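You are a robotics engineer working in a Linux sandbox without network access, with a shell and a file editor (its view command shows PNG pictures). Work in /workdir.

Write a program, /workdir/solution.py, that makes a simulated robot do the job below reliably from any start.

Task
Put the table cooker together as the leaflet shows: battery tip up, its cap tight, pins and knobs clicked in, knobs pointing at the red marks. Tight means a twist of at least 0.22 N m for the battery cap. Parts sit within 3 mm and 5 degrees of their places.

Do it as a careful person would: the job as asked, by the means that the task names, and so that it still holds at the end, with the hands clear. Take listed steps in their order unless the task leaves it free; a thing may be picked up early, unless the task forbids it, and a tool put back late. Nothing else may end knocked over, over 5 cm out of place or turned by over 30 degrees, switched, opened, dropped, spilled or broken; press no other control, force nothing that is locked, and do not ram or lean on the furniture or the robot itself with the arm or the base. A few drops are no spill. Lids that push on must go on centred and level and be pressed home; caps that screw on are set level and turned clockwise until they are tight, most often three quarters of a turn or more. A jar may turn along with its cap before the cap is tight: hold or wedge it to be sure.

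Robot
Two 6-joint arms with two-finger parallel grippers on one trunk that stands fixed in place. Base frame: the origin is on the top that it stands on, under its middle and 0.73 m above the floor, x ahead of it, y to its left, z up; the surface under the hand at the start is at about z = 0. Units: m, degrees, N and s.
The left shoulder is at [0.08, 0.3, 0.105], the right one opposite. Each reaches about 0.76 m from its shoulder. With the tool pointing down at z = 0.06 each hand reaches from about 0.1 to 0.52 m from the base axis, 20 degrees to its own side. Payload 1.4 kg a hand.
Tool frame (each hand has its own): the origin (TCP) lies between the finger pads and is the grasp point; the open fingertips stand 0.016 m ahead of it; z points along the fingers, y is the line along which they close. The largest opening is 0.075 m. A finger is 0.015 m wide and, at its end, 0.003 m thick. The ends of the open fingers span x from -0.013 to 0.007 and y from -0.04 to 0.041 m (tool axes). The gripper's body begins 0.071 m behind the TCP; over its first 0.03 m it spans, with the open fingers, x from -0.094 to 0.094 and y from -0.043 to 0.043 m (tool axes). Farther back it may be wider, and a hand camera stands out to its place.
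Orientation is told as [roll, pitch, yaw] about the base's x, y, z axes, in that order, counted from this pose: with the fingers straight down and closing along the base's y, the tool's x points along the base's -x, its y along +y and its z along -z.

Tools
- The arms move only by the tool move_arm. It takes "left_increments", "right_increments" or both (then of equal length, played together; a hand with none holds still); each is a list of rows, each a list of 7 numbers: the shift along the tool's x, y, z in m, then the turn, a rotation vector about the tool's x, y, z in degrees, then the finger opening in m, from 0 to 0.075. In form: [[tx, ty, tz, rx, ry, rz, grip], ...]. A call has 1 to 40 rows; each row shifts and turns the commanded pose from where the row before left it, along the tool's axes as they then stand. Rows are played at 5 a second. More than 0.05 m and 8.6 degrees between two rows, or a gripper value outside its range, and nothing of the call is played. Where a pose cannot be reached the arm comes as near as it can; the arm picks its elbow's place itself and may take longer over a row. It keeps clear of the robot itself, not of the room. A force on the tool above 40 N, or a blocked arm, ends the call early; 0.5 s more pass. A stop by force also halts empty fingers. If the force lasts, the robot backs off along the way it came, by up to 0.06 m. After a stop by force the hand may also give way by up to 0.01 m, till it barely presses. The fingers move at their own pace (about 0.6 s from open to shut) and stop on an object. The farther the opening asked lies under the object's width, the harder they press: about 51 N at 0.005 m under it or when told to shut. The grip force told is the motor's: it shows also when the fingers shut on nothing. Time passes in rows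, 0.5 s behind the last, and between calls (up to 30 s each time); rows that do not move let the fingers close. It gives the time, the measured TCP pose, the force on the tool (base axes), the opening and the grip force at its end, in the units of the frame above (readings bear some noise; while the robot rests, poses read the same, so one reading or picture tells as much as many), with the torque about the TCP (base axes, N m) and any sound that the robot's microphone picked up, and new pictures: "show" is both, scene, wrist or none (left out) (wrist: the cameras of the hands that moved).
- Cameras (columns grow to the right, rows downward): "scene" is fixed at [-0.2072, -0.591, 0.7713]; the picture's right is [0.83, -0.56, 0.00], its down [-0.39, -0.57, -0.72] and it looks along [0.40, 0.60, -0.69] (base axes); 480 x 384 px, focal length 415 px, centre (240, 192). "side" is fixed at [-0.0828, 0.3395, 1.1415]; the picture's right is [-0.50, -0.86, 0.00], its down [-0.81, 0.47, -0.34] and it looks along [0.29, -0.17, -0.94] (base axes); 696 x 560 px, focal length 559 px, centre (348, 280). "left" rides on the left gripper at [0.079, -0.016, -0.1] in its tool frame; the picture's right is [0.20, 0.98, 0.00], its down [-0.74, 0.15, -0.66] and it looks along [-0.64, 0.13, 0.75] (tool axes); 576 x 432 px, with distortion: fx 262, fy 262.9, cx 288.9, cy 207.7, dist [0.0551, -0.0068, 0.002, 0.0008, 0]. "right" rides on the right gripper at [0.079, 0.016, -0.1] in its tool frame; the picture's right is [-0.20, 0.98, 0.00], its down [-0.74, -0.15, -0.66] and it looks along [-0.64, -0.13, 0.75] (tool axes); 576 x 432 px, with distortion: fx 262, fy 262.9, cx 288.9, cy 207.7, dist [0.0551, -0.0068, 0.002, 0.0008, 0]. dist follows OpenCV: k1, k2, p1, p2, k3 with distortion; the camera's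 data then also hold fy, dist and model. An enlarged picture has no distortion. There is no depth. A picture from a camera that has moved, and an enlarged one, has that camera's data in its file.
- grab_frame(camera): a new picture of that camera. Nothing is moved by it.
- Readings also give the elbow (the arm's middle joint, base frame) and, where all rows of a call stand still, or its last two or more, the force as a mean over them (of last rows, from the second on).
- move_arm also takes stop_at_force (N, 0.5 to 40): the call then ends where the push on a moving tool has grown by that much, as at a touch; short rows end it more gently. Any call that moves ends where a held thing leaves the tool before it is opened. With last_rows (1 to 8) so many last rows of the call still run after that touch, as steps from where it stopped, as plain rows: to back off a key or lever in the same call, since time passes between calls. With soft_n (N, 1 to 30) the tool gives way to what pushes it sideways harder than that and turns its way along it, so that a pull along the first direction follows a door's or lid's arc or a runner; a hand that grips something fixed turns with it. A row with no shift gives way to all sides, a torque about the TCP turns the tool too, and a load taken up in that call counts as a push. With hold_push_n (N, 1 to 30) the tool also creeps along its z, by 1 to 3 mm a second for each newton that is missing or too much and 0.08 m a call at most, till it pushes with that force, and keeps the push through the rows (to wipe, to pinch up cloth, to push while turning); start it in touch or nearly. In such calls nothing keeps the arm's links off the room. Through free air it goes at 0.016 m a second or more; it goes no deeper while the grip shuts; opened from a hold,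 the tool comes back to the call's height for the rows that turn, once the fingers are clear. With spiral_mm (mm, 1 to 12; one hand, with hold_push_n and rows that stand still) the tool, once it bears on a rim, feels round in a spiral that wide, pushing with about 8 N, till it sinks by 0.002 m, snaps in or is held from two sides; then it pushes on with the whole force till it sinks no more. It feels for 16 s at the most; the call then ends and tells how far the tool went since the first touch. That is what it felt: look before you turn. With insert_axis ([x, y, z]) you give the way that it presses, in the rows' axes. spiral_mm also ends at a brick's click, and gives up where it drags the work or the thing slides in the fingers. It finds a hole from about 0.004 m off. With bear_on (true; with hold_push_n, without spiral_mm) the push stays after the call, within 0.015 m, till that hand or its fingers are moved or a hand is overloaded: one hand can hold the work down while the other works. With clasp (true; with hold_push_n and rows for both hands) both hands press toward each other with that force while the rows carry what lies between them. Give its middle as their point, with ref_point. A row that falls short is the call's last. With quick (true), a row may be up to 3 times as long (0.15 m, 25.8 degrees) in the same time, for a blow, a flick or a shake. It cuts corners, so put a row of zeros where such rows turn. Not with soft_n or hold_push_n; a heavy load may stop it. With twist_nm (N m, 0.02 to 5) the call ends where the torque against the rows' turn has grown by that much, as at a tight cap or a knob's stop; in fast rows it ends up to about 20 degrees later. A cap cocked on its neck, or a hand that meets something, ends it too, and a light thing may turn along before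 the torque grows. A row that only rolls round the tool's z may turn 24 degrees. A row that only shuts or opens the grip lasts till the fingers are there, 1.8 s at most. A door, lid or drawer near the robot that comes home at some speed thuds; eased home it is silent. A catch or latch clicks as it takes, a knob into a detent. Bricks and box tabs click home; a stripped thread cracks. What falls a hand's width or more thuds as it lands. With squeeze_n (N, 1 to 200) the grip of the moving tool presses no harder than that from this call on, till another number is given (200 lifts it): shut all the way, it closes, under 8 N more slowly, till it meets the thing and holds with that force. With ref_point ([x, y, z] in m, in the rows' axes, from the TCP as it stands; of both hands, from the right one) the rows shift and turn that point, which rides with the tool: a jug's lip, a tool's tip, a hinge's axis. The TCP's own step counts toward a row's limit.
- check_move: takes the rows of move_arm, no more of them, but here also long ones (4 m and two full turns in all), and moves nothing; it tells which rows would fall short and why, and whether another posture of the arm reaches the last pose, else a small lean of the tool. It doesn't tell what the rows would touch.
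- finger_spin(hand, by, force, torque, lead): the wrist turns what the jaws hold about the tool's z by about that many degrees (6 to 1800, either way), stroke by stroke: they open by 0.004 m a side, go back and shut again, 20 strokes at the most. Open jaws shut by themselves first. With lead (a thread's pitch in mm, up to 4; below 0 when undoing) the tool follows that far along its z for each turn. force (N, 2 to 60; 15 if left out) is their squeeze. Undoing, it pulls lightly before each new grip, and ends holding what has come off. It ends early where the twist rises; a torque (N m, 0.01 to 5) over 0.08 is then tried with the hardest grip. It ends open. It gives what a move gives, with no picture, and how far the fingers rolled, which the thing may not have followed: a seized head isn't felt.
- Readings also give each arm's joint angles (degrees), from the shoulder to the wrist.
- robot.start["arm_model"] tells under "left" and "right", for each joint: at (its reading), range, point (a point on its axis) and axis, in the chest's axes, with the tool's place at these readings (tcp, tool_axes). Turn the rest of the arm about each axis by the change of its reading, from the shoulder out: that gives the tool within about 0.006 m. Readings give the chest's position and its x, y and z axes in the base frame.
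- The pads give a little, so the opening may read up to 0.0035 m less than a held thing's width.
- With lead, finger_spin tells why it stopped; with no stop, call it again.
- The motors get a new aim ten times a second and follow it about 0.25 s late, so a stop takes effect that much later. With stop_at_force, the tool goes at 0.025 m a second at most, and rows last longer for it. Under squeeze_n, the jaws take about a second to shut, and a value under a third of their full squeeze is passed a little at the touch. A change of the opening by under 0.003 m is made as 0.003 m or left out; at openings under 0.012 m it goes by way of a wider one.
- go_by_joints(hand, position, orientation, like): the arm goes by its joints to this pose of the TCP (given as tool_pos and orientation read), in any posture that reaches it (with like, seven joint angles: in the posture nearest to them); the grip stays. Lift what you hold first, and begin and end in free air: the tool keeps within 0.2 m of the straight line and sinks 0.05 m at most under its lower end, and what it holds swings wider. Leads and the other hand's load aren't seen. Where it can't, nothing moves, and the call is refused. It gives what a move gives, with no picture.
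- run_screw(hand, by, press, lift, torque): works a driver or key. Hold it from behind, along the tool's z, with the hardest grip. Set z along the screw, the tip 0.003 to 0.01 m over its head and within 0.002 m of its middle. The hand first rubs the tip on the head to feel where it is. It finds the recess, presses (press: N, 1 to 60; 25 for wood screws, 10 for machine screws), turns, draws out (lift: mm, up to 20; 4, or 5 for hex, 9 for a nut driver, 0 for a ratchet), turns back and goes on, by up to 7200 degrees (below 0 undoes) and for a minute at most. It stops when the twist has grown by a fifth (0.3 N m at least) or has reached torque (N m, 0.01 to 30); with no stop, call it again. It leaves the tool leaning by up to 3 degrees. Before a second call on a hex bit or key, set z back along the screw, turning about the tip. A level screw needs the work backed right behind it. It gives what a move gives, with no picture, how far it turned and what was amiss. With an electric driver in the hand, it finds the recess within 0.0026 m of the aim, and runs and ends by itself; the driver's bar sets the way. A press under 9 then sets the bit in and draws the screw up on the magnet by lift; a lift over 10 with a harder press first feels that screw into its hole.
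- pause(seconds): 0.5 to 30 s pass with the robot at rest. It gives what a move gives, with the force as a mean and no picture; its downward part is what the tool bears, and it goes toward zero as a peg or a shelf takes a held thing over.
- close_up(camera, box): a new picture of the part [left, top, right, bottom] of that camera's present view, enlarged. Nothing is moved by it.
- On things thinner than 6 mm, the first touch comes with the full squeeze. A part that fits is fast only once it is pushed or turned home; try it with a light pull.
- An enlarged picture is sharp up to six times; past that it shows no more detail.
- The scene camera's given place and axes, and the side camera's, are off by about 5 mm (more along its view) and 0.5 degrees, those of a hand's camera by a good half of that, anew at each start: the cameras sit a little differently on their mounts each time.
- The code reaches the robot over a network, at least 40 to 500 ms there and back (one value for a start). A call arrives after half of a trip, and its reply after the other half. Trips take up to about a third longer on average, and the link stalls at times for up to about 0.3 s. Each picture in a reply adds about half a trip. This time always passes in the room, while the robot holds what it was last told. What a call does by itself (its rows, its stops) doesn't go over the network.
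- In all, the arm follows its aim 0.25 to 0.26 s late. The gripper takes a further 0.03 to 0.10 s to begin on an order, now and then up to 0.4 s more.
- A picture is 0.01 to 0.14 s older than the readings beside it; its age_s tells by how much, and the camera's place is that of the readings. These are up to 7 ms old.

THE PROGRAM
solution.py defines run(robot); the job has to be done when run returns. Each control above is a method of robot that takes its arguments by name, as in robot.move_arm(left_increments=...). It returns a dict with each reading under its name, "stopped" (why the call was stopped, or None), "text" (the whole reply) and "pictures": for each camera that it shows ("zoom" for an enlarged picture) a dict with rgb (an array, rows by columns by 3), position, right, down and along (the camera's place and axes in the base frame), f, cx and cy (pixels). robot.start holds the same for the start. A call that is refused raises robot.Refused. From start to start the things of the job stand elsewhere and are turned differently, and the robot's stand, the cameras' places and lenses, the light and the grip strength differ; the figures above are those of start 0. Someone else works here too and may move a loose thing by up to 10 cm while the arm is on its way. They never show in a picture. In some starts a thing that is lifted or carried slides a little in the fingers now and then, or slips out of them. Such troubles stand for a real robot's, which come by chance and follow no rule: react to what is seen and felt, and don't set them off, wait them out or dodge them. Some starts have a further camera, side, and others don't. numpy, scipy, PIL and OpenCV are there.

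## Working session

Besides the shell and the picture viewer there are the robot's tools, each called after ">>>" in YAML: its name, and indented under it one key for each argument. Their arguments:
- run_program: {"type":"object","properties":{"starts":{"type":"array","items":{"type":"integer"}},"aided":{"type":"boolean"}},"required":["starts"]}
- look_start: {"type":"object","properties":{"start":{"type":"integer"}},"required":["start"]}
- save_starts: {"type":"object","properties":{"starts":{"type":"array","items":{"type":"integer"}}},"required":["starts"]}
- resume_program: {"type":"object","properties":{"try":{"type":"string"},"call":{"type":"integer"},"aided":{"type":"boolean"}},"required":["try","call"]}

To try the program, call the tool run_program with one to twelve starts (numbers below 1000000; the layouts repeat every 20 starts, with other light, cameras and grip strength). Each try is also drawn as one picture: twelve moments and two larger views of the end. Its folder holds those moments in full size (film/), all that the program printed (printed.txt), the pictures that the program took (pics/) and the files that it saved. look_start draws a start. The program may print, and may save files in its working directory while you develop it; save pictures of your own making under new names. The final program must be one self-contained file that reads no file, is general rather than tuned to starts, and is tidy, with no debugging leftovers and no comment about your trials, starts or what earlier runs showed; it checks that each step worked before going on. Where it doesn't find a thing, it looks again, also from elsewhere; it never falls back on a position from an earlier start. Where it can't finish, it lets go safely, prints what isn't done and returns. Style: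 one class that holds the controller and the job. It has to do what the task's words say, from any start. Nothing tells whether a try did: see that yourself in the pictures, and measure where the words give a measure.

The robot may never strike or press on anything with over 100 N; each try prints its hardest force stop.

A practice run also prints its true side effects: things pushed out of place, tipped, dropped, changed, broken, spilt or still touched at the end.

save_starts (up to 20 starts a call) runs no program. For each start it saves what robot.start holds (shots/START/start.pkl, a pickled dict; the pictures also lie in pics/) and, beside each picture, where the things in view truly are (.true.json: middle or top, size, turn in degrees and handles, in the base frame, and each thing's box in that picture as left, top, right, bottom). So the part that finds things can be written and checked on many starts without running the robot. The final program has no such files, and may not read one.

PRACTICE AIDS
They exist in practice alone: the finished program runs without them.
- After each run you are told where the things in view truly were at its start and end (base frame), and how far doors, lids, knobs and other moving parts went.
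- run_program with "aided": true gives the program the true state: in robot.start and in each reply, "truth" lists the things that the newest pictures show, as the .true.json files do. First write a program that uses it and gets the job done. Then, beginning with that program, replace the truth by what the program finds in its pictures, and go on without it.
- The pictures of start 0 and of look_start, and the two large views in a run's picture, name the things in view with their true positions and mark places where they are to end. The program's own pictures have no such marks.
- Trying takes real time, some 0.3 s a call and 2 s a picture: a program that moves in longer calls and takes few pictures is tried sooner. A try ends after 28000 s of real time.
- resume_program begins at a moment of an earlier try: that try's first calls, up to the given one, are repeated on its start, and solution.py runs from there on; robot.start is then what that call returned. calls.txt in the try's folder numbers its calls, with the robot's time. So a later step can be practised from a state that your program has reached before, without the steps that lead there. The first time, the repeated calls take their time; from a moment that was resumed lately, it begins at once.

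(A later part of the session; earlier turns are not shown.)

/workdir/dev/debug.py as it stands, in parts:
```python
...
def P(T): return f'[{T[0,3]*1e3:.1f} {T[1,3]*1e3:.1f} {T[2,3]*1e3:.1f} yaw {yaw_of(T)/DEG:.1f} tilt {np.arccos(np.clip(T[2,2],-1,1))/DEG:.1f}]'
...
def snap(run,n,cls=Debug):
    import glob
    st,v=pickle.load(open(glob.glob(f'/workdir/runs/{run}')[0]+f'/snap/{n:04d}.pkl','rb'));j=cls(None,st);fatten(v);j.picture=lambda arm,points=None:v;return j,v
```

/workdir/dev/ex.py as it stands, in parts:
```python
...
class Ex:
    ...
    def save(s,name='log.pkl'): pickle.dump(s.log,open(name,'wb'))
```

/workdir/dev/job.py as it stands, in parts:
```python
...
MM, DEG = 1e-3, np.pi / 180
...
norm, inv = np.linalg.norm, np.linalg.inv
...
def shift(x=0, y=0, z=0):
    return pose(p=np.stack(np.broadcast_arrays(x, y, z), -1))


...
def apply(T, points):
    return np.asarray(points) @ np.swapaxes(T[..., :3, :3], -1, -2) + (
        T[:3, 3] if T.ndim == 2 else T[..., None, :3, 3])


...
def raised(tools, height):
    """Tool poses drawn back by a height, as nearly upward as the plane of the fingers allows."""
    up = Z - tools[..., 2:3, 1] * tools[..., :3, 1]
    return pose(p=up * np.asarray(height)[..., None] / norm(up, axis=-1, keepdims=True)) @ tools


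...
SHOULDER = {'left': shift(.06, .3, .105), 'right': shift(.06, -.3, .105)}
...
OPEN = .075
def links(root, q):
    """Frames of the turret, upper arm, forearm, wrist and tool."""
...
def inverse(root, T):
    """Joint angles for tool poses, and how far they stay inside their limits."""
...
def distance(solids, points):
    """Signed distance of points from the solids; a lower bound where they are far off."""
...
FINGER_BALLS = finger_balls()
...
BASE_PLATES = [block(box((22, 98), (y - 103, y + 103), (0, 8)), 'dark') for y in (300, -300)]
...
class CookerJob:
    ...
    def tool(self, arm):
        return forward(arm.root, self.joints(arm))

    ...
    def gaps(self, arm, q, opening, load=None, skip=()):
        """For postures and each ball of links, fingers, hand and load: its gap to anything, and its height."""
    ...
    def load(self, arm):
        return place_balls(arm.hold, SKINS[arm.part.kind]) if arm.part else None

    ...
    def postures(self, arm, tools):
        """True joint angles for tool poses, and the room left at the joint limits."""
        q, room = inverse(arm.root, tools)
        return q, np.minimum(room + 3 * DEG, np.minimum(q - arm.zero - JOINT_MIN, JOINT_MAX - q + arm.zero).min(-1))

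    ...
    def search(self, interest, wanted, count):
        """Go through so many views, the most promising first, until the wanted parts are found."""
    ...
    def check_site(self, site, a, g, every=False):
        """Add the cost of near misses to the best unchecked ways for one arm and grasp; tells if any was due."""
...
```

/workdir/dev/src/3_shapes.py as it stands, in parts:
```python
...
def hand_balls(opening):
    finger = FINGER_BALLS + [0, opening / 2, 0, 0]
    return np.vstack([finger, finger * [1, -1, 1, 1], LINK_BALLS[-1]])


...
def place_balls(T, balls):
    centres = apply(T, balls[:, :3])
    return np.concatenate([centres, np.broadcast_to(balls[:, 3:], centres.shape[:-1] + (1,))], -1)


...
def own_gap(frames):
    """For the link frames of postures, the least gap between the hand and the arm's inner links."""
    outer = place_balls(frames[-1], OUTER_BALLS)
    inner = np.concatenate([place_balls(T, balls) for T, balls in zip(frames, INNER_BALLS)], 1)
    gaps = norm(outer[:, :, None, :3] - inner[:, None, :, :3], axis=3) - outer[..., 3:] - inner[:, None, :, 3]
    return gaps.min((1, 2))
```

```bash
cd /workdir/dev; f=$(ls -d ../runs/024*start137); grep CHECKMOVE $f/log.txt | awk '$1>560 && $1<680' | cut -c1-170 | head -12;  cat > t1.py <<'EOF'
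from debug import *
j,v=snap('024*start137',555);arm=j.left;part=j.parts[3]
print('zero',arm.zero/DEG,'q',arm.reading/DEG,'own',own_gap(links(arm.root,arm.reading[None]))*1e3)
j.daring=0
site=j.site(part,part.T,'source')
for g,gr in enumerate(site.grasps):
    while j.check_site(site,0,g,every=True): pass
    c=site.costs[0,g];q=inverse(arm.root,site.tools[g])[0];q2=inverse(arm.root,raised(site.tools[g],.04))[0]
    og=np.minimum(own_gap(links(arm.root,q-arm.zero)),own_gap(links(arm.root,q2-arm.zero)));room=j.postures(arm,site.tools[g])[1]
    k=c.argmin();k2=np.where(room>2.5*DEG,og,-1).argmax()
    print('tilt',round(np.arccos(-gr.T[2,2])/DEG*np.sign(-gr.T[2,0])),'best',k,c[k].round(1),'own',(og[k]*1e3).round(),(q[k]/DEG).round(),'| widest',k2,c[k2].round(1),(og[k2]*1e3).round(),(q[k2]/DEG).round())
EOF
python t1.py
```

```text
 565     CHECKMOVE left hand would fall short: row 20, 22 (row 20: the arm would meet the robot's body; short by 0.005 m and 4.0 degrees; no clear posture reaches the las
 577     CHECKMOVE left hand would fall short: row 1, 2, 3, 4 (row 1: the arm would meet the robot's body; short by 0.006 m and 3.0 degrees; another posture of the arm re
 580     CHECKMOVE left hand would fall short: row 2, 3, 4, 5, 6, 7, 8, 9, 10, 11, 12, 13, 14 (row 2: the arm would meet the robot's body; short by 0.003 m and 4.0 degree
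 581     CHECKMOVE left hand would fall short: row 2, 3, 4, 5, 6, 7, 8, 9, 10, 11, 12, 13, 14 (row 2: the arm would meet the robot's body; short by 0.003 m and 4.0 degree
 582     CHECKMOVE left hand would fall short: row 2, 3, 4, 5, 6, 7, 8, 9, 10, 11, 12, 13, 14 (row 2: the arm would meet the robot's body; short by 0.003 m and 4.0 degree
 583     CHECKMOVE left hand would fall short: row 2, 3, 4, 5, 6, 7, 8, 9, 10, 11, 12, 13, 14 (row 2: the arm would meet the robot's body; short by 0.003 m and 4.0 degree
 586     CHECKMOVE left hand would fall short: row 2, 3, 4, 5, 6, 7, 8, 9, 10, 11, 12 (row 2: the arm would meet the robot's body; short by 0.002 m and 4.0 degrees; no cl
 587     CHECKMOVE left hand would fall short: row 2, 3, 4, 5, 6, 7, 8, 9, 10, 11, 12 (row 2: the arm would meet the robot's body; short by 0.002 m and 4.0 degrees; no cl
 588     CHECKMOVE left hand would fall short: row 2, 3, 4, 5, 6, 7, 8, 9, 10, 11, 12 (row 2: the arm would meet the robot's body; short by 0.002 m and 4.0 degrees; no cl
 589     CHECKMOVE left hand would fall short: row 2, 3, 4, 5, 6, 7, 8, 9, 10, 11, 12 (row 2: the arm would meet the robot's body; short by 0.002 m and 4.0 degrees; no cl
 592     CHECKMOVE left hand would fall short: row 2, 3, 4, 5, 6, 7, 8, 9, 10, 11, 12, 13, 14 (row 2: the arm would meet the robot's body; short by 0.003 m and 4.0 degree
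 593     CHECKMOVE left hand would fall short: row 2, 3, 4, 5, 6, 7, 8, 9, 10, 11, 12, 13, 14 (row 2: the arm would meet the robot's body; short by 0.003 m and 4.0 degree
zero [-0.2  -0.23 -0.89 -1.42 -0.3   2.54] q [ 76.23   9.65 120.26  80.93   5.84 -13.66] own [25.14]
tilt 0 best 0 inf own 11.0 [ 49. -21. 145.  56.  -0.  49.] | widest 11 inf 16.0 [ 74. -19. 144.  55.  -0. -36.]
tilt 10 best 0 inf own 4.0 [ 59. -29. 148.  56.   8.  59.] | widest 11 inf 12.0 [ 67. -29. 148.  54.  -7. -43.]
tilt -10 best 0 inf own 19.0 [ 42. -12. 142.  58.  -7.  42.] | widest 12 inf 24.0 [ 82. -11. 140.  58.   6. -37.]
tilt 20 best 0 inf own -2.0 [ 71. -34. 150.  57.  19.  70.] | widest 11 inf 3.0 [ 57. -37. 152.  53. -16. -51.]
tilt -20 best 0 inf own 26.0 [ 37.  -3. 138.  61. -12.  35.] | widest 12 inf 31.0 [ 87.  -1. 136.  62.  11. -31.]
tilt 30 best 0 inf own -7.0 [ 85. -34. 151.  59.  30.  84.] | widest 33 inf 3.0 [ 83. -20. 145.  68.  27. 116.]
tilt -30 best 9 4.7 own 23.0 [ 76.  15. 125.  69.   7. -12.] | widest 12 inf 34.0 [ 90.   9. 131.  66.  14. -26.]
tilt 38 best 0 inf own -9.0 [ 97. -30. 151.  63.  38.  98.] | widest 14 inf -1.0 [  32.  -21.  148.   67.  -36. -113.]
tilt -38 best 9 5.0 own 26.0 [ 77.  23. 120.  74.   8. -10.] | widest 13 inf 34.0 [ 98.  15. 131.  67.  19. -27.]
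tilt 44 best 0 inf own -10.0 [105. -24. 151.  66.  42. 110.] | widest 1 inf -10.0 [106. -33. 155.  63.  44.  98.]
tilt -44 best 0 inf own 26.0 [ 30.  22. 127.  71. -20.  22.] | widest 13 inf 32.0 [ 99.  21. 128.  70.  21. -23.]
tilt 50 best 0 inf own -10.0 [112. -17. 151.  70.  45. 122.] | widest 1 inf -11.0 [114. -26. 155.  67.  48. 112.]
```

```bash
cd /workdir/dev; cat > t2.py <<'EOF'
import json,glob,numpy as np
for s in range(20):
    T={}
    for f in glob.glob(f'/workdir/shots/{s}/**/*.true.json',recursive=True):
        J=json.load(open(f));J=J if isinstance(J,list) else J.get('things',J)
        for t in J:
            p=t.get('middle') or t.get('top') or t.get('position');T[t['name']]=(np.array(p),t.get('size'))
    o=[]
    for n,(p,sz) in T.items():
        for y in (.3,-.3):
            d=np.hypot(max(p[0]-.095,.025-p[0],0),max(abs(p[1]-y)-.1,0))
            if d<.075: o.append(f'{n[:14]} ({p[0]:.3f},{p[1]:.3f}) d{d*1e3:.0f}')
    print(s,'; '.join(o))
EOF
python t2.py; grep FOUND ../runs/024*start137/log.txt | grep -i "head\|cooker"; cat probe.py | head -40; grep -c "search_round" ../runs/024*/log.txt
```

```text
 270 FOUND cooker[285.8 359.6 0.0 yaw 7.3 tilt 0.0]
from debug import *
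def run(robot):
    j=CookerJob(robot);start=int(os.getcwd().split('start')[1].split('_')[0]);rng=np.random.default_rng(start);U=rng.uniform
    for arm in j.arms: j.move(arm,j.paced(arm,[np.r_[arm.reading[0],PARK[1:]],arm.park]))
    arm=j.arms[start%2];sg=1 if arm is j.left else -1;out=[];t0=time.time();root=arm.root
    while time.time()-t0<200:
        mode=rng.choice(['base','pole'],p=[.6,.4])
        R=turn(2,U(-np.pi,np.pi))@DOWN@turn(1,-U(-40,55)*DEG)
        if mode=='base':
            az=U(-2.2,2.2);r=np.linspace(.24,.03,71)
            T=shift(root[0,3]+r*np.cos(az),root[1,3]+r*np.sin(az),U(.012,.11))@R;q,room=inverse(root,T)
            ok=np.cumprod(room>1*DEG)>0
            if ok.sum()<15: continue
            q=q[ok];g=own_gap(links(root,q),hand_balls(OPEN))
            if g[0]<.02 or g.min()>.012: continue
            k=max(np.argmax(g<.02)-1,0);q=q[k:k+28]
            if ball_gap(j.arm_balls(arm,q).reshape(-1,4),POLE).min()<.04: continue
        else:
            T=shift(root[0,3]+U(.13,.58),root[1,3],U(.012,.25))@R;q,room=inverse(root,T)
            if room<2*DEG or own_gap(links(root,q[None]),hand_balls(OPEN))[0]<.025: continue
            q=q+np.outer(-sg*np.arange(0,140,.5)*DEG,[1,0,0,0,0,0])
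            g=np.array([ball_gap(b,POLE).min() for b in j.arm_balls(arm,q)])
            if g.min()>.02 or g[0]<.05: continue
            k=np.argmax(g<.045);q=q[k:k+84:3] if mode and rng.random()<.3 else q[k:k+56:2]
        via=np.r_[q[0][0]*(mode=='base'),PARK[1:3],(q[0][3:]+PARK[3:])/2]
        mid=np.r_[via[0],q[0][1:]]
        lead=np.vstack([np.linspace(arm.aim,mid,8)[1:],np.linspace(mid,q[0],6)[1:-1]]) if mode=='pole' else np.linspace(arm.aim,q[0],13)[1:-1]
        Q=np.vstack([lead,q])[:40];arm.grip=rng.choice([0,.04,OPEN])
        try: text=robot.check_move(**{arm.side+'_increments':j.rows(arm,Q)})['text']
        except robot.Refused as e: text='refused '+str(e)
        out.append((mode,arm.side,Q,arm.grip,text,j.other(arm).reading))
    pickle.dump(out,open('probe.pkl','wb'));print(len(out))
../runs/024_start120/log.txt:0
../runs/024_start122/log.txt:7
../runs/024_start124/log.txt:4
../runs/024_start125/log.txt:0
../runs/024_start127/log.txt:4
../runs/024_start128/log.txt:0
../runs/024_start129/log.txt:0
../runs/024_start133/log.txt:0
../runs/024_start135/log.txt:0
../runs/024_start136/log.txt:2
../runs/024_start137/log.txt:4
../runs/024_start139/log.txt:0Traceback (most recent call last):
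  File "/workdir/dev/t2.py", line 11, in <module>
    d=np.hypot(max(p[0]-.095,.025-p[0],0),max(abs(p[1]-y)-.1,0))
                   ~^^^
IndexError: too many indices for array: array is 0-dimensional, but 1 were indexed
```

```bash
cd /workdir/dev; f=$(find /workdir/shots/17 -name "*.true.json" | head -1); head -c 500 $f; echo; grep -h FOUND ../runs/024*start137/log.txt | cut -c11-60 | tr '\n' ';'; echo; awk '$1>=70 && $1<=270' ../runs/024*start137/log.txt | grep -v "settle\|EXTRA" | cut -c1-120 | head -30; for s in 122 124 127 136; do python lg.py "024*start$s" | tr '|' '\n' | grep -v " ok \|^ *[0-9]* \*[a-z ]* [FfS] c\| S[TF]\|snap" | cut -c1-110 | tr '\n' '|'; echo; done
```

```text
{"time_s": 0.0, "things": [{"name": "table cooker", "centre": [0.299, 0.323, 0.044], "size": [0.27, 0.222, 0.087], "yaw": -83.0, "tilt": 0, "foot_top_z": [0.0, 0.087], "box": [297, 205, 456, 344]}, {"name": "drip pan", "centre": [0.229, 0.074, 0.009], "size": [0.159, 0.159, 0.018], "yaw": 1.0, "tilt": 0, "foot_top_z": [0.0, 0.018], "box": [214, 247, 291, 320]}, {"name": "burner head", "centre": [0.113, 0.419, 0.01], "size": [0.056, 0.056, 0.02], "yaw": 3.0, "tilt": 0, "foot_top_z": [0.0, 0.02], 
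 cooker[285.8 359.6 0.0 yaw 7.3 tilt 0.0]; rack[407.8 551.7 0.0 yaw -9.8 tilt 0.0]; drip pan[232.1 64.5 0.0 yaw -0.0 tilt 0.0]; copper pin[199.8 565.1 5.5 yaw -138.4 tilt 90.0]; white pin[458.8 261.2 5.5 yaw -12.2 tilt 90.0]; flame ring[280.7 684.7 0.0 yaw -0.0 tilt 0.0]; crown[467.5 164.1 0.0 yaw 0.0 tilt 0.0]; ring cover[491.5 695.7 0.0 yaw -0.0 tilt 0.0]; crown cover[386.6 -74.4 0.0 yaw -0.0 tilt 0.0]; wind guard[565.7 37.7 0.0 yaw 56.6 tilt 0.0]; pot rest[351.4 559.9 4.0 yaw -99.8 tilt 0.0]; pot rest[388.9 553.5 4.0 yaw -99.8 tilt 0.0]; pot rest[426.3 547.0 4.0 yaw -99.8 tilt 0.0]; pot rest[463.7 540.5 4.0 yaw -99.8 tilt 0.0]; battery[517.6 -165.6 0.0 yaw -0.0 tilt 0.0]; cap[393.2 8.7 0.0 yaw -0.0 tilt 0.0]; collar[536.8 -89.1 0.0 yaw -0.0 tilt 0.0]; collar[148.4 -73.8 0.0 yaw -0.0 tilt 0.0]; black knob[422.7 -173.5 0.0 yaw -108.4 tilt 0.0]; red knob[287.2 -65.7 0.0 yaw -18.4 tilt 0.0];
  70 CAL [285.8 359.6 0.0 yaw 7.3 tilt 0.0] rms 1.13 max 5.7
  70 > search arr(200, 304) list19 36 
 157  REALIGN [ 0.02  0.86 -1.84  0.66 -0.02  0.02]
 209  REALIGN [-0.13  1.02 -2.27  0.9  -0.04 -0.12]
 270 < search None cpu 45.0
 270 CHECKPOINT survey real 506 cpu 72 clock 564.4 rss 368 at 12:28:57
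 270 FOUND cooker[285.8 359.6 0.0 yaw 7.3 tilt 0.0]
 270 FOUND rack[407.8 551.7 0.0 yaw -9.8 tilt 0.0]
 270 FOUND drip pan[232.1 64.5 0.0 yaw -0.0 tilt 0.0]
 270 FOUND copper pin[199.8 565.1 5.5 yaw -138.4 tilt 90.0]
 270 FOUND white pin[458.8 261.2 5.5 yaw -12.2 tilt 90.0]
 270 FOUND flame ring[280.7 684.7 0.0 yaw -0.0 tilt 0.0]
 270 FOUND crown[467.5 164.1 0.0 yaw 0.0 tilt 0.0]
 270 FOUND ring cover[491.5 695.7 0.0 yaw -0.0 tilt 0.0]
 270 FOUND crown cover[386.6 -74.4 0.0 yaw -0.0 tilt 0.0]
 270 FOUND wind guard[565.7 37.7 0.0 yaw 56.6 tilt 0.0]
 270 FOUND pot rest[351.4 559.9 4.0 yaw -99.8 tilt 0.0]
 270 FOUND pot rest[388.9 553.5 4.0 yaw -99.8 tilt 0.0]
 270 FOUND pot rest[426.3 547.0 4.0 yaw -99.8 tilt 0.0]
 270 FOUND pot rest[463.7 540.5 4.0 yaw -99.8 tilt 0.0]
 270 FOUND battery[517.6 -165.6 0.0 yaw -0.0 tilt 0.0]
 270 FOUND cap[393.2 8.7 0.0 yaw -0.0 tilt 0.0]
 270 FOUND collar[536.8 -89.1 0.0 yaw -0.0 tilt 0.0]
 270 FOUND collar[148.4 -73.8 0.0 yaw -0.0 tilt 0.0]
 270 FOUND black knob[422.7 -173.5 0.0 yaw -108.4 tilt 0.0]
 270 FOUND red knob[287.2 -65.7 0.0 yaw -18.4 tilt 0.0]
 270 > fit_part drip pan[232.1 64.5 0.0 yaw -0.0 tilt 0.0] 
 270  > advance drip pan[232.1 64.5 0.0 yaw -0.0 tilt 0.0] 
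 270   PLAN drip pan  left final=True c1.1 t27 [232.1 64.5 0.0 yaw 50.0 tilt 0.0] -> [285.8 359.6 56.0 yaw 57.3 tilt 0.0
 270   > pick  
70 > search arr(200, 304) list19 36  | 182 *hemmed 2 True | 182 < pick False | 594 ! pick: ('the left arm was held up: stopped in row 7 (left hand): the held thing left the tool') | 597 > search_round pot rest [0.39 0.53 0.05]  | 601 > search_round pot rest [0.39 0.53 0.05]  | 605 > search arr(200, 304) (pot rest[389.6 526.7 4.0 yaw -90.2 tilt 0.0]) 2  | 605 > search arr(200, 304) (pot rest[389.6 526.7 4.0 yaw -90.2 tilt 0.0]) 4  | 605 > search arr(200, 304) (pot rest[389.6 526.7 4.0 yaw -90.2 tilt 0.0]) 8  | 605 > search arr(200, 304) (pot rest[389.6 526.7 4.0 yaw -90.2 tilt 0.0]) 25  | 710 chk v710 0.59 [-2.2 -1.5 2.4 -1.5 -0.6 -0. ] | 739 *turn left stroke 150 t10 | 904 < pick False | 904 > search_round red knob [0.3 -0.02 0. ]  | 908 > search_round red knob [0.3 -0.02 0. ]  | 912 > search arr(200, 304) (red knob) 2  | 917 > search arr(200, 304) (red knob[218.6 -56.5 0.0 yaw -89.6 tilt 0.0]) 4  | 917 > search arr(200, 304) (red knob[218.6 -56.5 0.0 yaw -89.6 tilt 0.0]) 8  | 917 > search arr(200, 304) (red knob[218.6 -56.5 0.0 yaw -89.6 tilt 0.0]) 25  | |
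69 > search arr(200, 304) list19 36  | 232 *hemmed 1 False | 337 *hemmed 1 False | 481 < pick False | 481 > search_round ring cover [0.4 0.7 0. ]  | 485 > search_round ring cover [0.4 0.7 0. ]  | 489 > search arr(200, 304) (ring cover) 2  | 494 > search arr(200, 304) (ring cover[315.2 713.7 0.0 yaw 0.0 tilt 0.0]) 4  | 494 > search arr(200, 304) (ring cover[315.2 713.7 0.0 yaw 0.0 tilt 0.0]) 8  | 494 > search arr(200, 304) (ring cover[315.2 713.7 0.0 yaw 0.0 tilt 0.0]) 25  | 785 ! approach: ('the fingers do not get round the battery') | 887 ! insert: ('the battery does not go in') | 971 ! insert: ('the battery does not go in') | 1056 ! insert: ('the battery does not go in') | 1102 ! coax: Quit('real time limit') | |
68 > search arr(200, 304) list19 36  | 161 < pick False | 191 *hemmed 1 False | 536 ! put: ('the left arm was held up: stopped in row 10 (left hand): the held thing left the tool') | 539 > search_round wind guard [0.26 -0.03 0.17]  | 543 > search_round wind guard [0.26 -0.03 0.17]  | 547 > search arr(200, 304) (wind guard[297.4 -10.8 32.2 yaw 24.3 tilt 29.0]) 2  | 547 > search arr(200, 304) (wind guard[297.4 -10.8 32.2 yaw 24.3 tilt 29.0]) 4  | 547 > search arr(200, 304) (wind guard[297.4 -10.8 32.2 yaw 24.3 tilt 29.0]) 8  | 547 > search arr(200, 304) (wind guard[297.4 -10.8 32.2 yaw 24.3 tilt 29.0]) 25  | 579 chk v579 0.80 [0.4 2.5 -0.1 -0.3 -0.1 0.6] | 790 chk v790 0.72 [2.2 0. -3.9 -0.1 0. -0. ] | 790 *turn left stroke 150 t10 | |
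72 > search arr(200, 304) list19 36  | 170 < pick False | 170 > search_round drip pan [0.27 0.1 0. ]  | 174 > search arr(200, 304) (drip pan[224.2 126.5 0.0 yaw -27.6 tilt 0.0]) 2  | 174 > search arr(200, 304) (drip pan[224.2 126.5 0.0 yaw -27.6 tilt 0.0]) 4  | 174 > search arr(200, 304) (drip pan[224.2 126.5 0.0 yaw -27.6 tilt 0.0]) 8  | 174 > search arr(200, 304) (drip pan[224.2 126.5 0.0 yaw -27.6 tilt 0.0]) 25  | 254 chk v254 0.83 [0.2 0.1 -0.4 0.2 -2.5 -0. ] | 316 chk v316 0.67 [0.8 -0.7 0.7 0.1 -3.7 0. ] | 789 ! insert: ('the battery does not go in') | 908 chk v908 0.60 [-2.6 0.8 -4.8 -1.9 -0.5 -0. ] | 908 *turn left stroke 150 t10 | 1035 *turn left stroke 150 t10 | 1087 ! screw: Quit('real time limit') | |
```

```bash
cd /workdir/dev; sed -i "s/p=t.get('middle') or/p=t.get('centre') or/" t2.py; python t2.py; python lg.py "024*start136" 876 1090; cat > t1.py <<'EOF'
from debug import *
j,v=snap('024*start137',555);arm=j.left;part=j.parts[3]
j.daring=0
site=j.site(part,part.T,'source')
j.right.reading=j.right.park-j.right.zero
for g in (0,1,2,4,6):
    row=[]
    for k in range(0,36):
        T=site.tools[g,k];q,room=j.postures(arm,np.array([T,raised(T,.04)]))
        if room.min()<2.5*DEG: continue
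        gap,h=j.gaps(arm,q,OPEN,skip=[part]);n=2*len(FINGER_BALLS)
        row.append(f'{k}:{gap[:,:n].min()*1e3:.0f}/{gap[:,n:].min()*1e3:.0f}')
    print(g,' '.join(row))
B=place_balls(j.tool(arm),hand_balls(OPEN));print('tool',P(j.tool(arm)),'plate gap',(distance(BASE_PLATES,B[:,:3])-B[:,3]).min())
import shutil;from PIL import Image
a=Image.open('/workdir/runs/024_start137/ov/0555.jpg');b=Image.open(sorted(__import__('glob').glob('/workdir/runs/024_start137/pics/000_s*.png'))[0]).convert('RGB')
im=Image.new('RGB',(576+960,768));im.paste(a,(0,0));im.paste(b.resize((960,768)),(576,0));im.save('/tmp/a.png')
EOF
python t1.py
```

```text
0 burner head (-0.035,0.418) d63; inner flame cr (0.168,-0.331) d73
1 
2 
3 crown cover (0.161,-0.277) d66; knob collar (0.055,-0.149) d51
4 
5 burner head (0.165,0.408) d70
6 
7 
8 
9 inner flame cr (0.083,-0.166) d34; crown cover (0.115,-0.404) d20
10 
11 
12 inner flame cr (0.151,-0.206) d56
13 
14 burner head (0.163,0.411) d69
15 
16 
17 burner head (0.113,0.419) d26
18 knob collar (0.163,-0.294) d68
19 inner flame cr (0.124,-0.149) d59
876 ok | 876 *cap left F c1.5 t-20 | 908 chk v908 0.60 [-2.6 0.8 -4.8 -1.9 -0.5 -0. ] | 908 *turn left stroke 150 t10 | 922 ST149.2 | 930 ST149.3 | 939 ST148.9 | 948 ST149.1 | 957 ST149.2 | 966 ST149.4 | 975 ST149.3 | 984 ST149.2 | 993 ST149.5 | 1002 ST149.2 | 1005 *cap left F c0.2 t10 | 1035 ok | 1035 *turn left stroke 150 t10 | 1048 ST148.7 | 1057 ST148.7 | 1065 ST149.1 | 1074 ST149.3 | 1083 SF143.0 | 1087 ! screw: Quit('real time limit') | 
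0 0:10/-17 1:4/-20 2:-0/-20 3:-4/-20 4:-6/-20 5:-6/-20 6:-6/-20 7:-2/-20 8:3/-20 9:6/-20 10:0/-17 11:-3/-17 12:-3/-17 13:-3/-20 14:-3/-20 15:-3/-16 16:-3/-16 17:1/-14 18:6/-13 19:12/-21 29:-3/-25 30:-5/-20 31:-6/-20 32:-6/-20 33:-5/-20 34:-2/-20 35:4/-20
1 0:12/-14 1:13/-14 2:11/-14 3:7/-17 4:4/-32 5:2/-40 6:1/-34 7:2/-40 8:6/-33 9:6/-18 10:1/-19 11:-3/-19 12:-3/-19 13:-3/-19 14:-3/-19 15:-2/-17 16:-1/-19 17:3/-19 18:8/-17 31:-3/-19 32:-3/-17 33:-3/-16 34:-1/-16 35:5/-16
2 0:-2/-18 1:-7/-18 2:-8/-18 3:-13/-18 4:-14/-18 5:-14/-18 6:-10/-18 7:-3/-22 8:3/-22 9:6/-22 10:-1/-18 11:-2/-18 12:-3/-13 13:-3/-12 14:-3/-10 15:-3/-7 16:-2/-3 17:1/-0 18:5/-9 19:10/-25 20:15/-37 28:-1/-42 29:-7/-32 30:-10/-18 31:-14/-18 32:-14/-18 33:-14/-22 34:-7/-22 35:3/-21
4 0:-12/-18 1:-18/-23 2:-18/-18 3:-18/-18 4:-21/-21 5:-18/-18 6:-11/-13 7:-4/-13 8:2/-10 9:6/-8 10:1/-3 11:-1/-3 12:-3/3 13:-3/5 14:-3/4 15:-3/11 16:-1/11 17:1/1 18:4/-9 19:8/-25 20:12/-40 21:16/-38 27:3/-41 28:-5/-43 29:-12/-33 30:-18/-16 31:-18/-20 32:-21/-20 33:-20/-22 34:-13/-23 35:-10/-23
6 0:-26/-26 1:-26/-26 2:-30/-26 3:-30/-19 4:-27/-7 5:-20/-6 6:-13/-3 7:-6/0 8:2/4 9:6/7 10:2/12 11:-1/12 12:-3/14 13:-3/19 14:-3/18 15:-3/18 16:-2/12 17:0/4 18:2/-7 19:5/-17 20:8/-28 21:11/-32 27:1/-35 28:-5/-32 29:-19/-25 30:-26/-26 31:-30/-26 32:-30/-26 33:-30/-26 34:-20/-26 35:-16/-26
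tool [112.0 424.1 65.6 yaw -91.4 tilt 150.9] plate gap 0.04512613036120828
```

View /tmp/a.png

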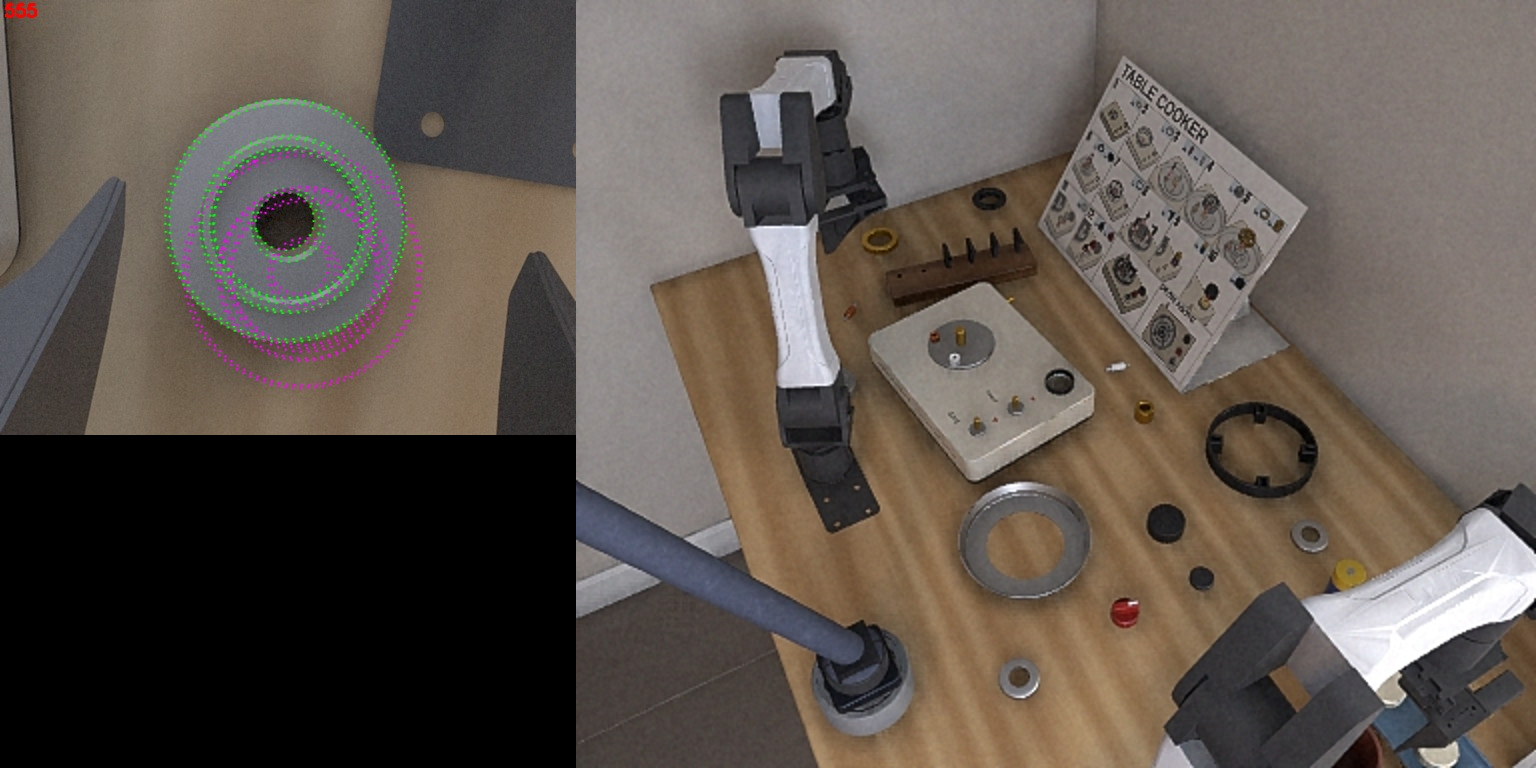

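```bash
cd /workdir/dev; cat > t3.py <<'EOF'
from debug import *
import glob,re
R=[]
for f in glob.glob('/workdir/runs/020*/probe.pkl'):
    for mode,side,Q,grip,text,o in pickle.load(open(f,'rb')):
        m=re.search(r'short: row (\d+).*?\(row \d+: ([^;]*)',text)
        if mode=='base' and m and 'body' in m[2]:
            k=int(m[1])-1;q=Q[k];R.append((side,q,own_gap(links(SHOULDER[side],q[None]))[0],k,grip))
G=np.array([r[2] for r in R])*1e3;print(len(R),np.percentile(G,[5,25,50,75,90,95,99]).round())
for s,q,g,k,grip in sorted(R,key=lambda r:-r[2])[:25]: print(s,(q/DEG).round(),round(g*1e3),k,grip)
EOF
python t3.py; grep -h "CHECKMOVE\|EXTRA.*body" ../runs/02[134]*/log.txt | wc -l; grep -c "CHECKMOVE\|EXTRA.*body" ../runs/02[134]*/log.txt | grep -v ":0" | sed 's/.*runs.//; s/.log.txt//' | tr '\n' ' '; grep -h -m3 CHECKMOVE ../runs/024*137/log.txt | cut -c1-330; awk '$1>=556 && $1<=562' ../runs/024*137/log.txt | grep OORTEXT | cut -c1-330
```

```text
570 [-16.  -3.   0.   6.  20.  23.  29.]
right [-65.  -7. 133.  69.  19. -33.] 35 9 0.075
right [-82.  11. 129.  69.  17. -22.] 30 10 0.0
right [ 63. -11. 140.  61. -17.  38.] 30 9 0.075
right [-35.  -2. 145.  57.  29. -44.] 30 10 0.04
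right [-129.  -14.  149.   54.  -25.   59.] 29 10 0.075
right [-116.  -11.  131.   72.   -9.   29.] 29 10 0.04
left [-67.  -6. 128.  75.  12. -26.] 29 10 0.075
left [ 74. -29. 152.  51.  24. -88.] 28 10 0.0
right [ 57. -39. 163.  13. -18. -19.] 28 11 0.0
right [-86.  -3. 134.  67.  13. -28.] 27 10 0.0
left [121. -29. 157.  44.  32. -90.] 27 10 0.04
right [-56.   1. 130.  74.  15. -25.] 27 10 0.04
right [-108.  -14.  132.   71.  -10.   28.] 27 9 0.075
left [112.   5. 134.  65.  16. -26.] 27 10 0.075
right [-120.  -22.  150.   53.  -20.   70.] 26 10 0.04
left [103.  -5. 142.  59.  20. -40.] 26 10 0.0
left [-40. -13. 144.  57.  18. -52.] 26 10 0.0
left [-95. -31. 140.  61.  -9. -45.] 26 11 0.075
left [ 68. -22. 147.  57. -20.  68.] 25 10 0.075
right [120. -22. 143.  63.  21. 100.] 25 10 0.0
right [ 66. -34. 148.  53. -23. -60.] 25 10 0.04
right [ 79. -32. 156.  17.   3.   4.] 25 11 0.0
left [-74. -17. 143.  58.   3. -39.] 25 11 0.075
right [-102.  -10.  136.   65.  -12.   29.] 24 9 0.075
left [-66. -18. 145.  56.  13. -59.] 24 10 0.0
125
021_start80:2 023_start106:1 023_start117:13 023_start118:11 023_start81:3 024_start120:8 024_start125:5 024_start129:1 024_start137:81  565     CHECKMOVE left hand would fall short: row 20, 22 (row 20: the arm would meet the robot's body; short by 0.005 m and 4.0 degrees; no clear posture reaches the last pose from here)
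 577     CHECKMOVE left hand would fall short: row 1, 2, 3, 4 (row 1: the arm would meet the robot's body; short by 0.006 m and 3.0 degrees; another posture of the arm reaches the last pose)
 580     CHECKMOVE left hand would fall short: row 2, 3, 4, 5, 6, 7, 8, 9, 10, 11, 12, 13, 14 (row 2: the arm would meet the robot's body; short by 0.003 m and 4.0 degrees; no clear posture reaches the last pose from here)
 556     OORTEXT clock: 1296.5 left_tool_pos: [0.1208, 0.4203, 0.0629] left_orientation: [1.6, 33.2, 92.8] left_contact_force: [0.6, 1.3, 2.6] left_torque: [-0.07, 0.08, -0.06] left_opening: 0.0744 left_gripper_force: 0.0 left_joint angles: [-76.6, 12.0, 0.0, 121.0, 79.6, 82.8, 13.6] left_elbow: [0.0772, 0.3732, 0.3631] left han
 557     OORTEXT clock: 1297.9 left_tool_pos: [0.1234, 0.4192, 0.0564] left_orientation: [0.9, 34.1, 93.0] left_contact_force: [0.0, 0.2, 3.8] left_torque: [-0.12, 0.09, -0.13] left_opening: 0.0744 left_gripper_force: 0.0 left_joint angles: [-76.6, 13.2, 0.0, 121.7, 78.2, 81.7, 13.7] left_elbow: [0.0792, 0.3779, 0.362] left hand
 559     OORTEXT clock: 1299.8 left_tool_pos: [0.1235, 0.4194, 0.0558] left_orientation: [0.9, 33.9, 92.9] left_contact_force: [0.0, 0.2, 0.8] left_torque: [0.0, 0.02, -0.01] left_opening: 0.0744 left_gripper_force: 0.1 left_joint angles: [-76.6, 13.2, 0.0, 121.8, 78.0, 81.8, 13.6] left_elbow: [0.0792, 0.3779, 0.362] left hand o
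 562   OORTEXT clock: 1302.8 left_tool_pos: [0.1235, 0.4194, 0.0558] left_orientation: [0.9, 33.9, 92.9] left_contact_force: [-0.1, 0.6, -0.7] left_torque: [-0.04, 0.02, 0.02] left_opening: 0.0744 left_gripper_force: 0.2 left_joint angles: [-76.6, 13.2, 0.0, 121.8, 78.0, 81.8, 13.6] left_elbow: [0.0792, 0.3779, 0.362] left hand 
```

```bash
cd /workdir/dev; cat >> t3.py <<'EOF'
print()
def pair(side,q):
    F=links(SHOULDER[side],q[None]);outer=place_balls(F[-1],OUTER_BALLS)[0];inner=np.concatenate([place_balls(T,b) for T,b in zip(F,INNER_BALLS)],1)[0]
    g=norm(outer[:,None,:3]-inner[None,:,:3],axis=2)-outer[:,3:]-inner[:,3];i,k=np.unravel_index(g.argmin(),g.shape)
    cam=apply(inv(F[1][0]),apply(F[-1][0],np.array([.079,-.016*(1 if side=='left' else -1),-.1])))
    camt=apply(inv(F[0][0]),apply(F[-1][0],np.array([.079,-.016*(1 if side=='left' else -1),-.1])))
    return f'tcp {((F[-1][0]-SHOULDER[side])[:3,3]*1e3+[0,0,105]).round()} outer {(OUTER_BALLS[i]*1e3).round()} inner {k} cam in upper {(cam*1e3).round()} turret {(camt*1e3).round()}'
for s,q,g,k,grip in sorted(R,key=lambda r:-r[2])[:14]: print(s[0],round(g*1e3),pair(s,q))
q=np.radians([76.6,13.2,121.8,78,8.2,-13.6]);print(pair('left',q),own_gap(links(SHOULDER['left'],q[None])))
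print([len(b) for b in INNER_BALLS],(G>12).mean(),np.bincount([r[3] for r in R if r[2]>.012]),np.bincount([r[3] for r in R if r[2]<.012]))
EOF
python t3.py | tail -19
```

```text
right [-102.  -10.  136.   65.  -12.   29.] 24 9 0.075
left [-66. -18. 145.  56.  13. -59.] 24 10 0.0

r 35 tcp [ -17. -146.   65.] outer [ -2.  52. -60.  13.] inner 2 cam in upper [ 72. -72. -70.] turret [ 81. -72.  80.]
r 30 tcp [ -47. -134.   35.] outer [  82.   17. -114.   18.] inner 6 cam in upper [ 71. -50. -74.] turret [106. -50.  56.]
r 30 tcp [ -7. 147.  40.] outer [ -2. -52. -60.  13.] inner 2 cam in upper [ 41. 103. -83.] turret [ 94. 103.  55.]
r 30 tcp [  28. -149.   27.] outer [ -2.  52. -60.  13.] inner 2 cam in upper [ 45. -97. -62.] turret [ 81. -97.  47.]
r 29 tcp [   6. -158.   28.] outer [ -2. -52. -60.  13.] inner 2 cam in upper [ 26. 131. -99.] turret [110. 131.  49.]
r 29 tcp [ -11. -134.   71.] outer [  82.  -17. -114.   18.] inner 6 cam in upper [ 69.  83. -82.] turret [87. 83. 84.]
l 29 tcp [  -3. -134.   77.] outer [  82.   17. -114.   18.] inner 6 cam in upper [ 87. -81. -84.] turret [ 95. -81.  95.]
l 28 tcp [144. 114.  43.] outer [-40.  10. -63.  54.] inner 2 cam in upper [  -7. -140. -144.] turret [ 150. -140.   63.]
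r 28 tcp [ 90. 206.  22.] outer [  82.   17. -114.   18.] inner 1 cam in upper [-105.   -2.  -19.] turret [100.  -2. -70.]
r 27 tcp [ -48. -127.   46.] outer [  82.   17. -114.   18.] inner 5 cam in upper [ 59. -57. -64.] turret [ 81. -57.  62.]
l 27 tcp [ 33. 190.  41.] outer [ -12.   39. -149.   24.] inner 2 cam in upper [  -5. -139. -141.] turret [ 146. -139.   64.]
r 27 tcp [  15. -133.   63.] outer [  82.   17. -114.   18.] inner 6 cam in upper [ 84. -53. -68.] turret [ 89. -53.  83.]
r 27 tcp [  11. -135.   74.] outer [  82.  -17. -114.   18.] inner 6 cam in upper [ 68.  83. -80.] turret [81. 83. 86.]
l 27 tcp [ 15. 136.  29.] outer [  82.   17. -114.   18.] inner 5 cam in upper [ 58. -85. -82.] turret [106. -85.  50.]
tcp [ 63. 119.  56.] outer [  82.   17. -114.   18.] inner 6 cam in upper [100. -53. -86.] turret [126. -53.  78.] [0.03]
[4, 6, 9] 0.18771929824561404 [ 0  0  0  0  0  0  0  0  0  5 48 39  3  3  4  2  2  0  1] [ 0  0  0  0  0  0  0  0  0  0  1 27  5 17 18 27 23 58 21 50 26  9 12 21 24 14  5 22  3 16  3  9  9  7 16  6  2  6  6]
```

```bash
cd /workdir/dev; cat > t4.py <<'EOF'
from debug import *
import glob,re
from scipy.optimize import differential_evolution
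OK,BAD=[],[]
for f in glob.glob('/workdir/runs/020*/probe.pkl'):
    for mode,side,Q,grip,text,o in pickle.load(open(f,'rb')):
        m=re.search(r'short: row (\d+).*?\(row \d+: ([^;]*)',text)
        if mode!='base' or text.startswith('refused'): continue
        k=int(m[1])-1 if m else len(Q)
        OK+=list(Q[max(k-8,5):max(k-1,5)])
        if m and 'body' in m[2]: BAD.append(Q[k])
OK,BAD=np.array(OK),np.array(BAD);root=shift(0,0,.105)
g=own_gap(links(root,BAD));OUT=BAD[g>.012];print(len(OK),len(OUT))
OUT=np.vstack([OUT]+[np.radians([76.6,13.2,121.8,79,8.2,-13.6])]*5)
FO,FB=links(root,OK),links(root,OUT)
names='base turret upper fore'.split()
def gaps(x,F,fr,sym):
    T=np.broadcast_to(np.eye(4),F[0].shape) if fr==0 else F[fr-1]
    P=np.array([x[:3],x[:3]*[1,-1,1]]) ;H=np.array([x[3:6],x[3:6]*[1,-1,1]])
    a=apply(T,P);b=apply(F[-1],H)
    return norm(a[:,:,None]-b[:,None],axis=3).min((1,2))-x[6]
for fr in range(4):
    def loss(x):
        x=x*MM;s=lambda z:1/(1+np.exp(-z/.003))
        return s(gaps(x,FB,fr,1)).sum()+.3*s(-gaps(x,FO,fr,1)).sum()
    r=differential_evolution(loss,[(-100,260),(0,130),(-120,100),(-110,110),(0,70),(-220,20),(20,150)],seed=1,maxiter=120,popsize=14,polish=False)
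    x=r.x*MM;print(names[fr],r.x.round(),round(r.fun,1),'explained',(gaps(x,FB,fr,1)<.002).mean().round(2),'false',(gaps(x,FO,fr,1)<-.002).sum(),'case',gaps(x,FB,fr,1)[-1])
EOF
timeout 500 python t4.py
```

```text
3991 107
base [-3. 87. 30. -7. 53.  3. 43.] 59.9 explained 0.62 false 9 case -0.0018751753438325525
turret [ 161.   86.  -83.  -78.   28. -207.  113.] 111.5 explained 0.01 false 0 case 0.10365736076046979
upper [ 237.    2.   63.   13.    8. -200.   26.] 112.0 explained 0.0 false 0 case 0.21877148907547597
fore [124.  69.  80.  13.  45. -10.  34.] 112.0 explained 0.0 false 0 case 0.2717350095733443
```

```bash
cd /workdir/dev; cat > t5.py <<'EOF'
exec(open('t4.py').read().split("names=")[0])
from scipy.optimize import minimize
near=lambda F:abs(F[-1][:,1,3])>.05
TO,TB=FO[-1][near(FO)],FB[-1]
def gaps(x,T):
    B=x[:8].reshape(2,4);H=x[8:].reshape(-1,4);B=np.vstack([B,B*[1,-1,1,1]]);H=np.vstack([H,H*[1,-1,1,1]])
    b=place_balls(T,H);return (norm(b[:,:,None,:3]-B[:,:3],axis=3)-b[:,:,None,3]-B[:,3]).min((1,2))
x0=np.array([-10,85,20,33, 10,85,20,33, -5,50,8,12, -15,50,-20,14.])
def loss(x,w):
    s=lambda z:1/(1+np.exp(-z/w))
    return s(gaps(x*MM,TB)).sum()+.4*s(-gaps(x*MM,TO)).sum()+((x-x0)**2).sum()/1500
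rng=np.random.default_rng(0)
for t in range(4):
    x=x0+rng.normal(size=16)*6
    for w in (.006,.003,.002): r=minimize(loss,x,args=(w,),method='L-BFGS-B');x=r.x
    print(x.round().reshape(4,4).tolist(),round(r.fun,1),'bad',np.percentile(gaps(x*MM,TB)*1e3,[10,50,75,90,97]).round(),'false',(gaps(x*MM,TO)<-.002).sum(),'case',gaps(x*MM,TB)[-1].round(4))
EOF
timeout 550 python t5.py
```

```text
3991 107
[[-16.0, 92.0, 19.0, 33.0], [5.0, 84.0, 30.0, 32.0], [-3.0, 54.0, 17.0, -0.0], [-32.0, 53.0, -43.0, 25.0]] 47.0 bad [-20.  -6.   5.  28.  99.] false 5 case -0.0047
[[-1.0, 84.0, 22.0, 39.0], [11.0, 90.0, 4.0, 26.0], [-6.0, 50.0, 21.0, -3.0], [-27.0, 52.0, -42.0, 28.0]] 47.7 bad [-18.  -5.   7.  28.  91.] false 2 case -0.0049
[[-14.0, 91.0, 33.0, 32.0], [12.0, 90.0, 34.0, 31.0], [-4.0, 46.0, 14.0, -1.0], [-29.0, 48.0, -43.0, 24.0]] 43.7 bad [-17.  -6.   1.  22.  92.] false 5 case -0.0058
[[-1.0, 84.0, 22.0, 39.0], [11.0, 89.0, 5.0, 26.0], [-6.0, 50.0, 21.0, -3.0], [-27.0, 52.0, -42.0, 28.0]] 47.7 bad [-18.  -5.   7.  28.  90.] false 2 case -0.0048
```

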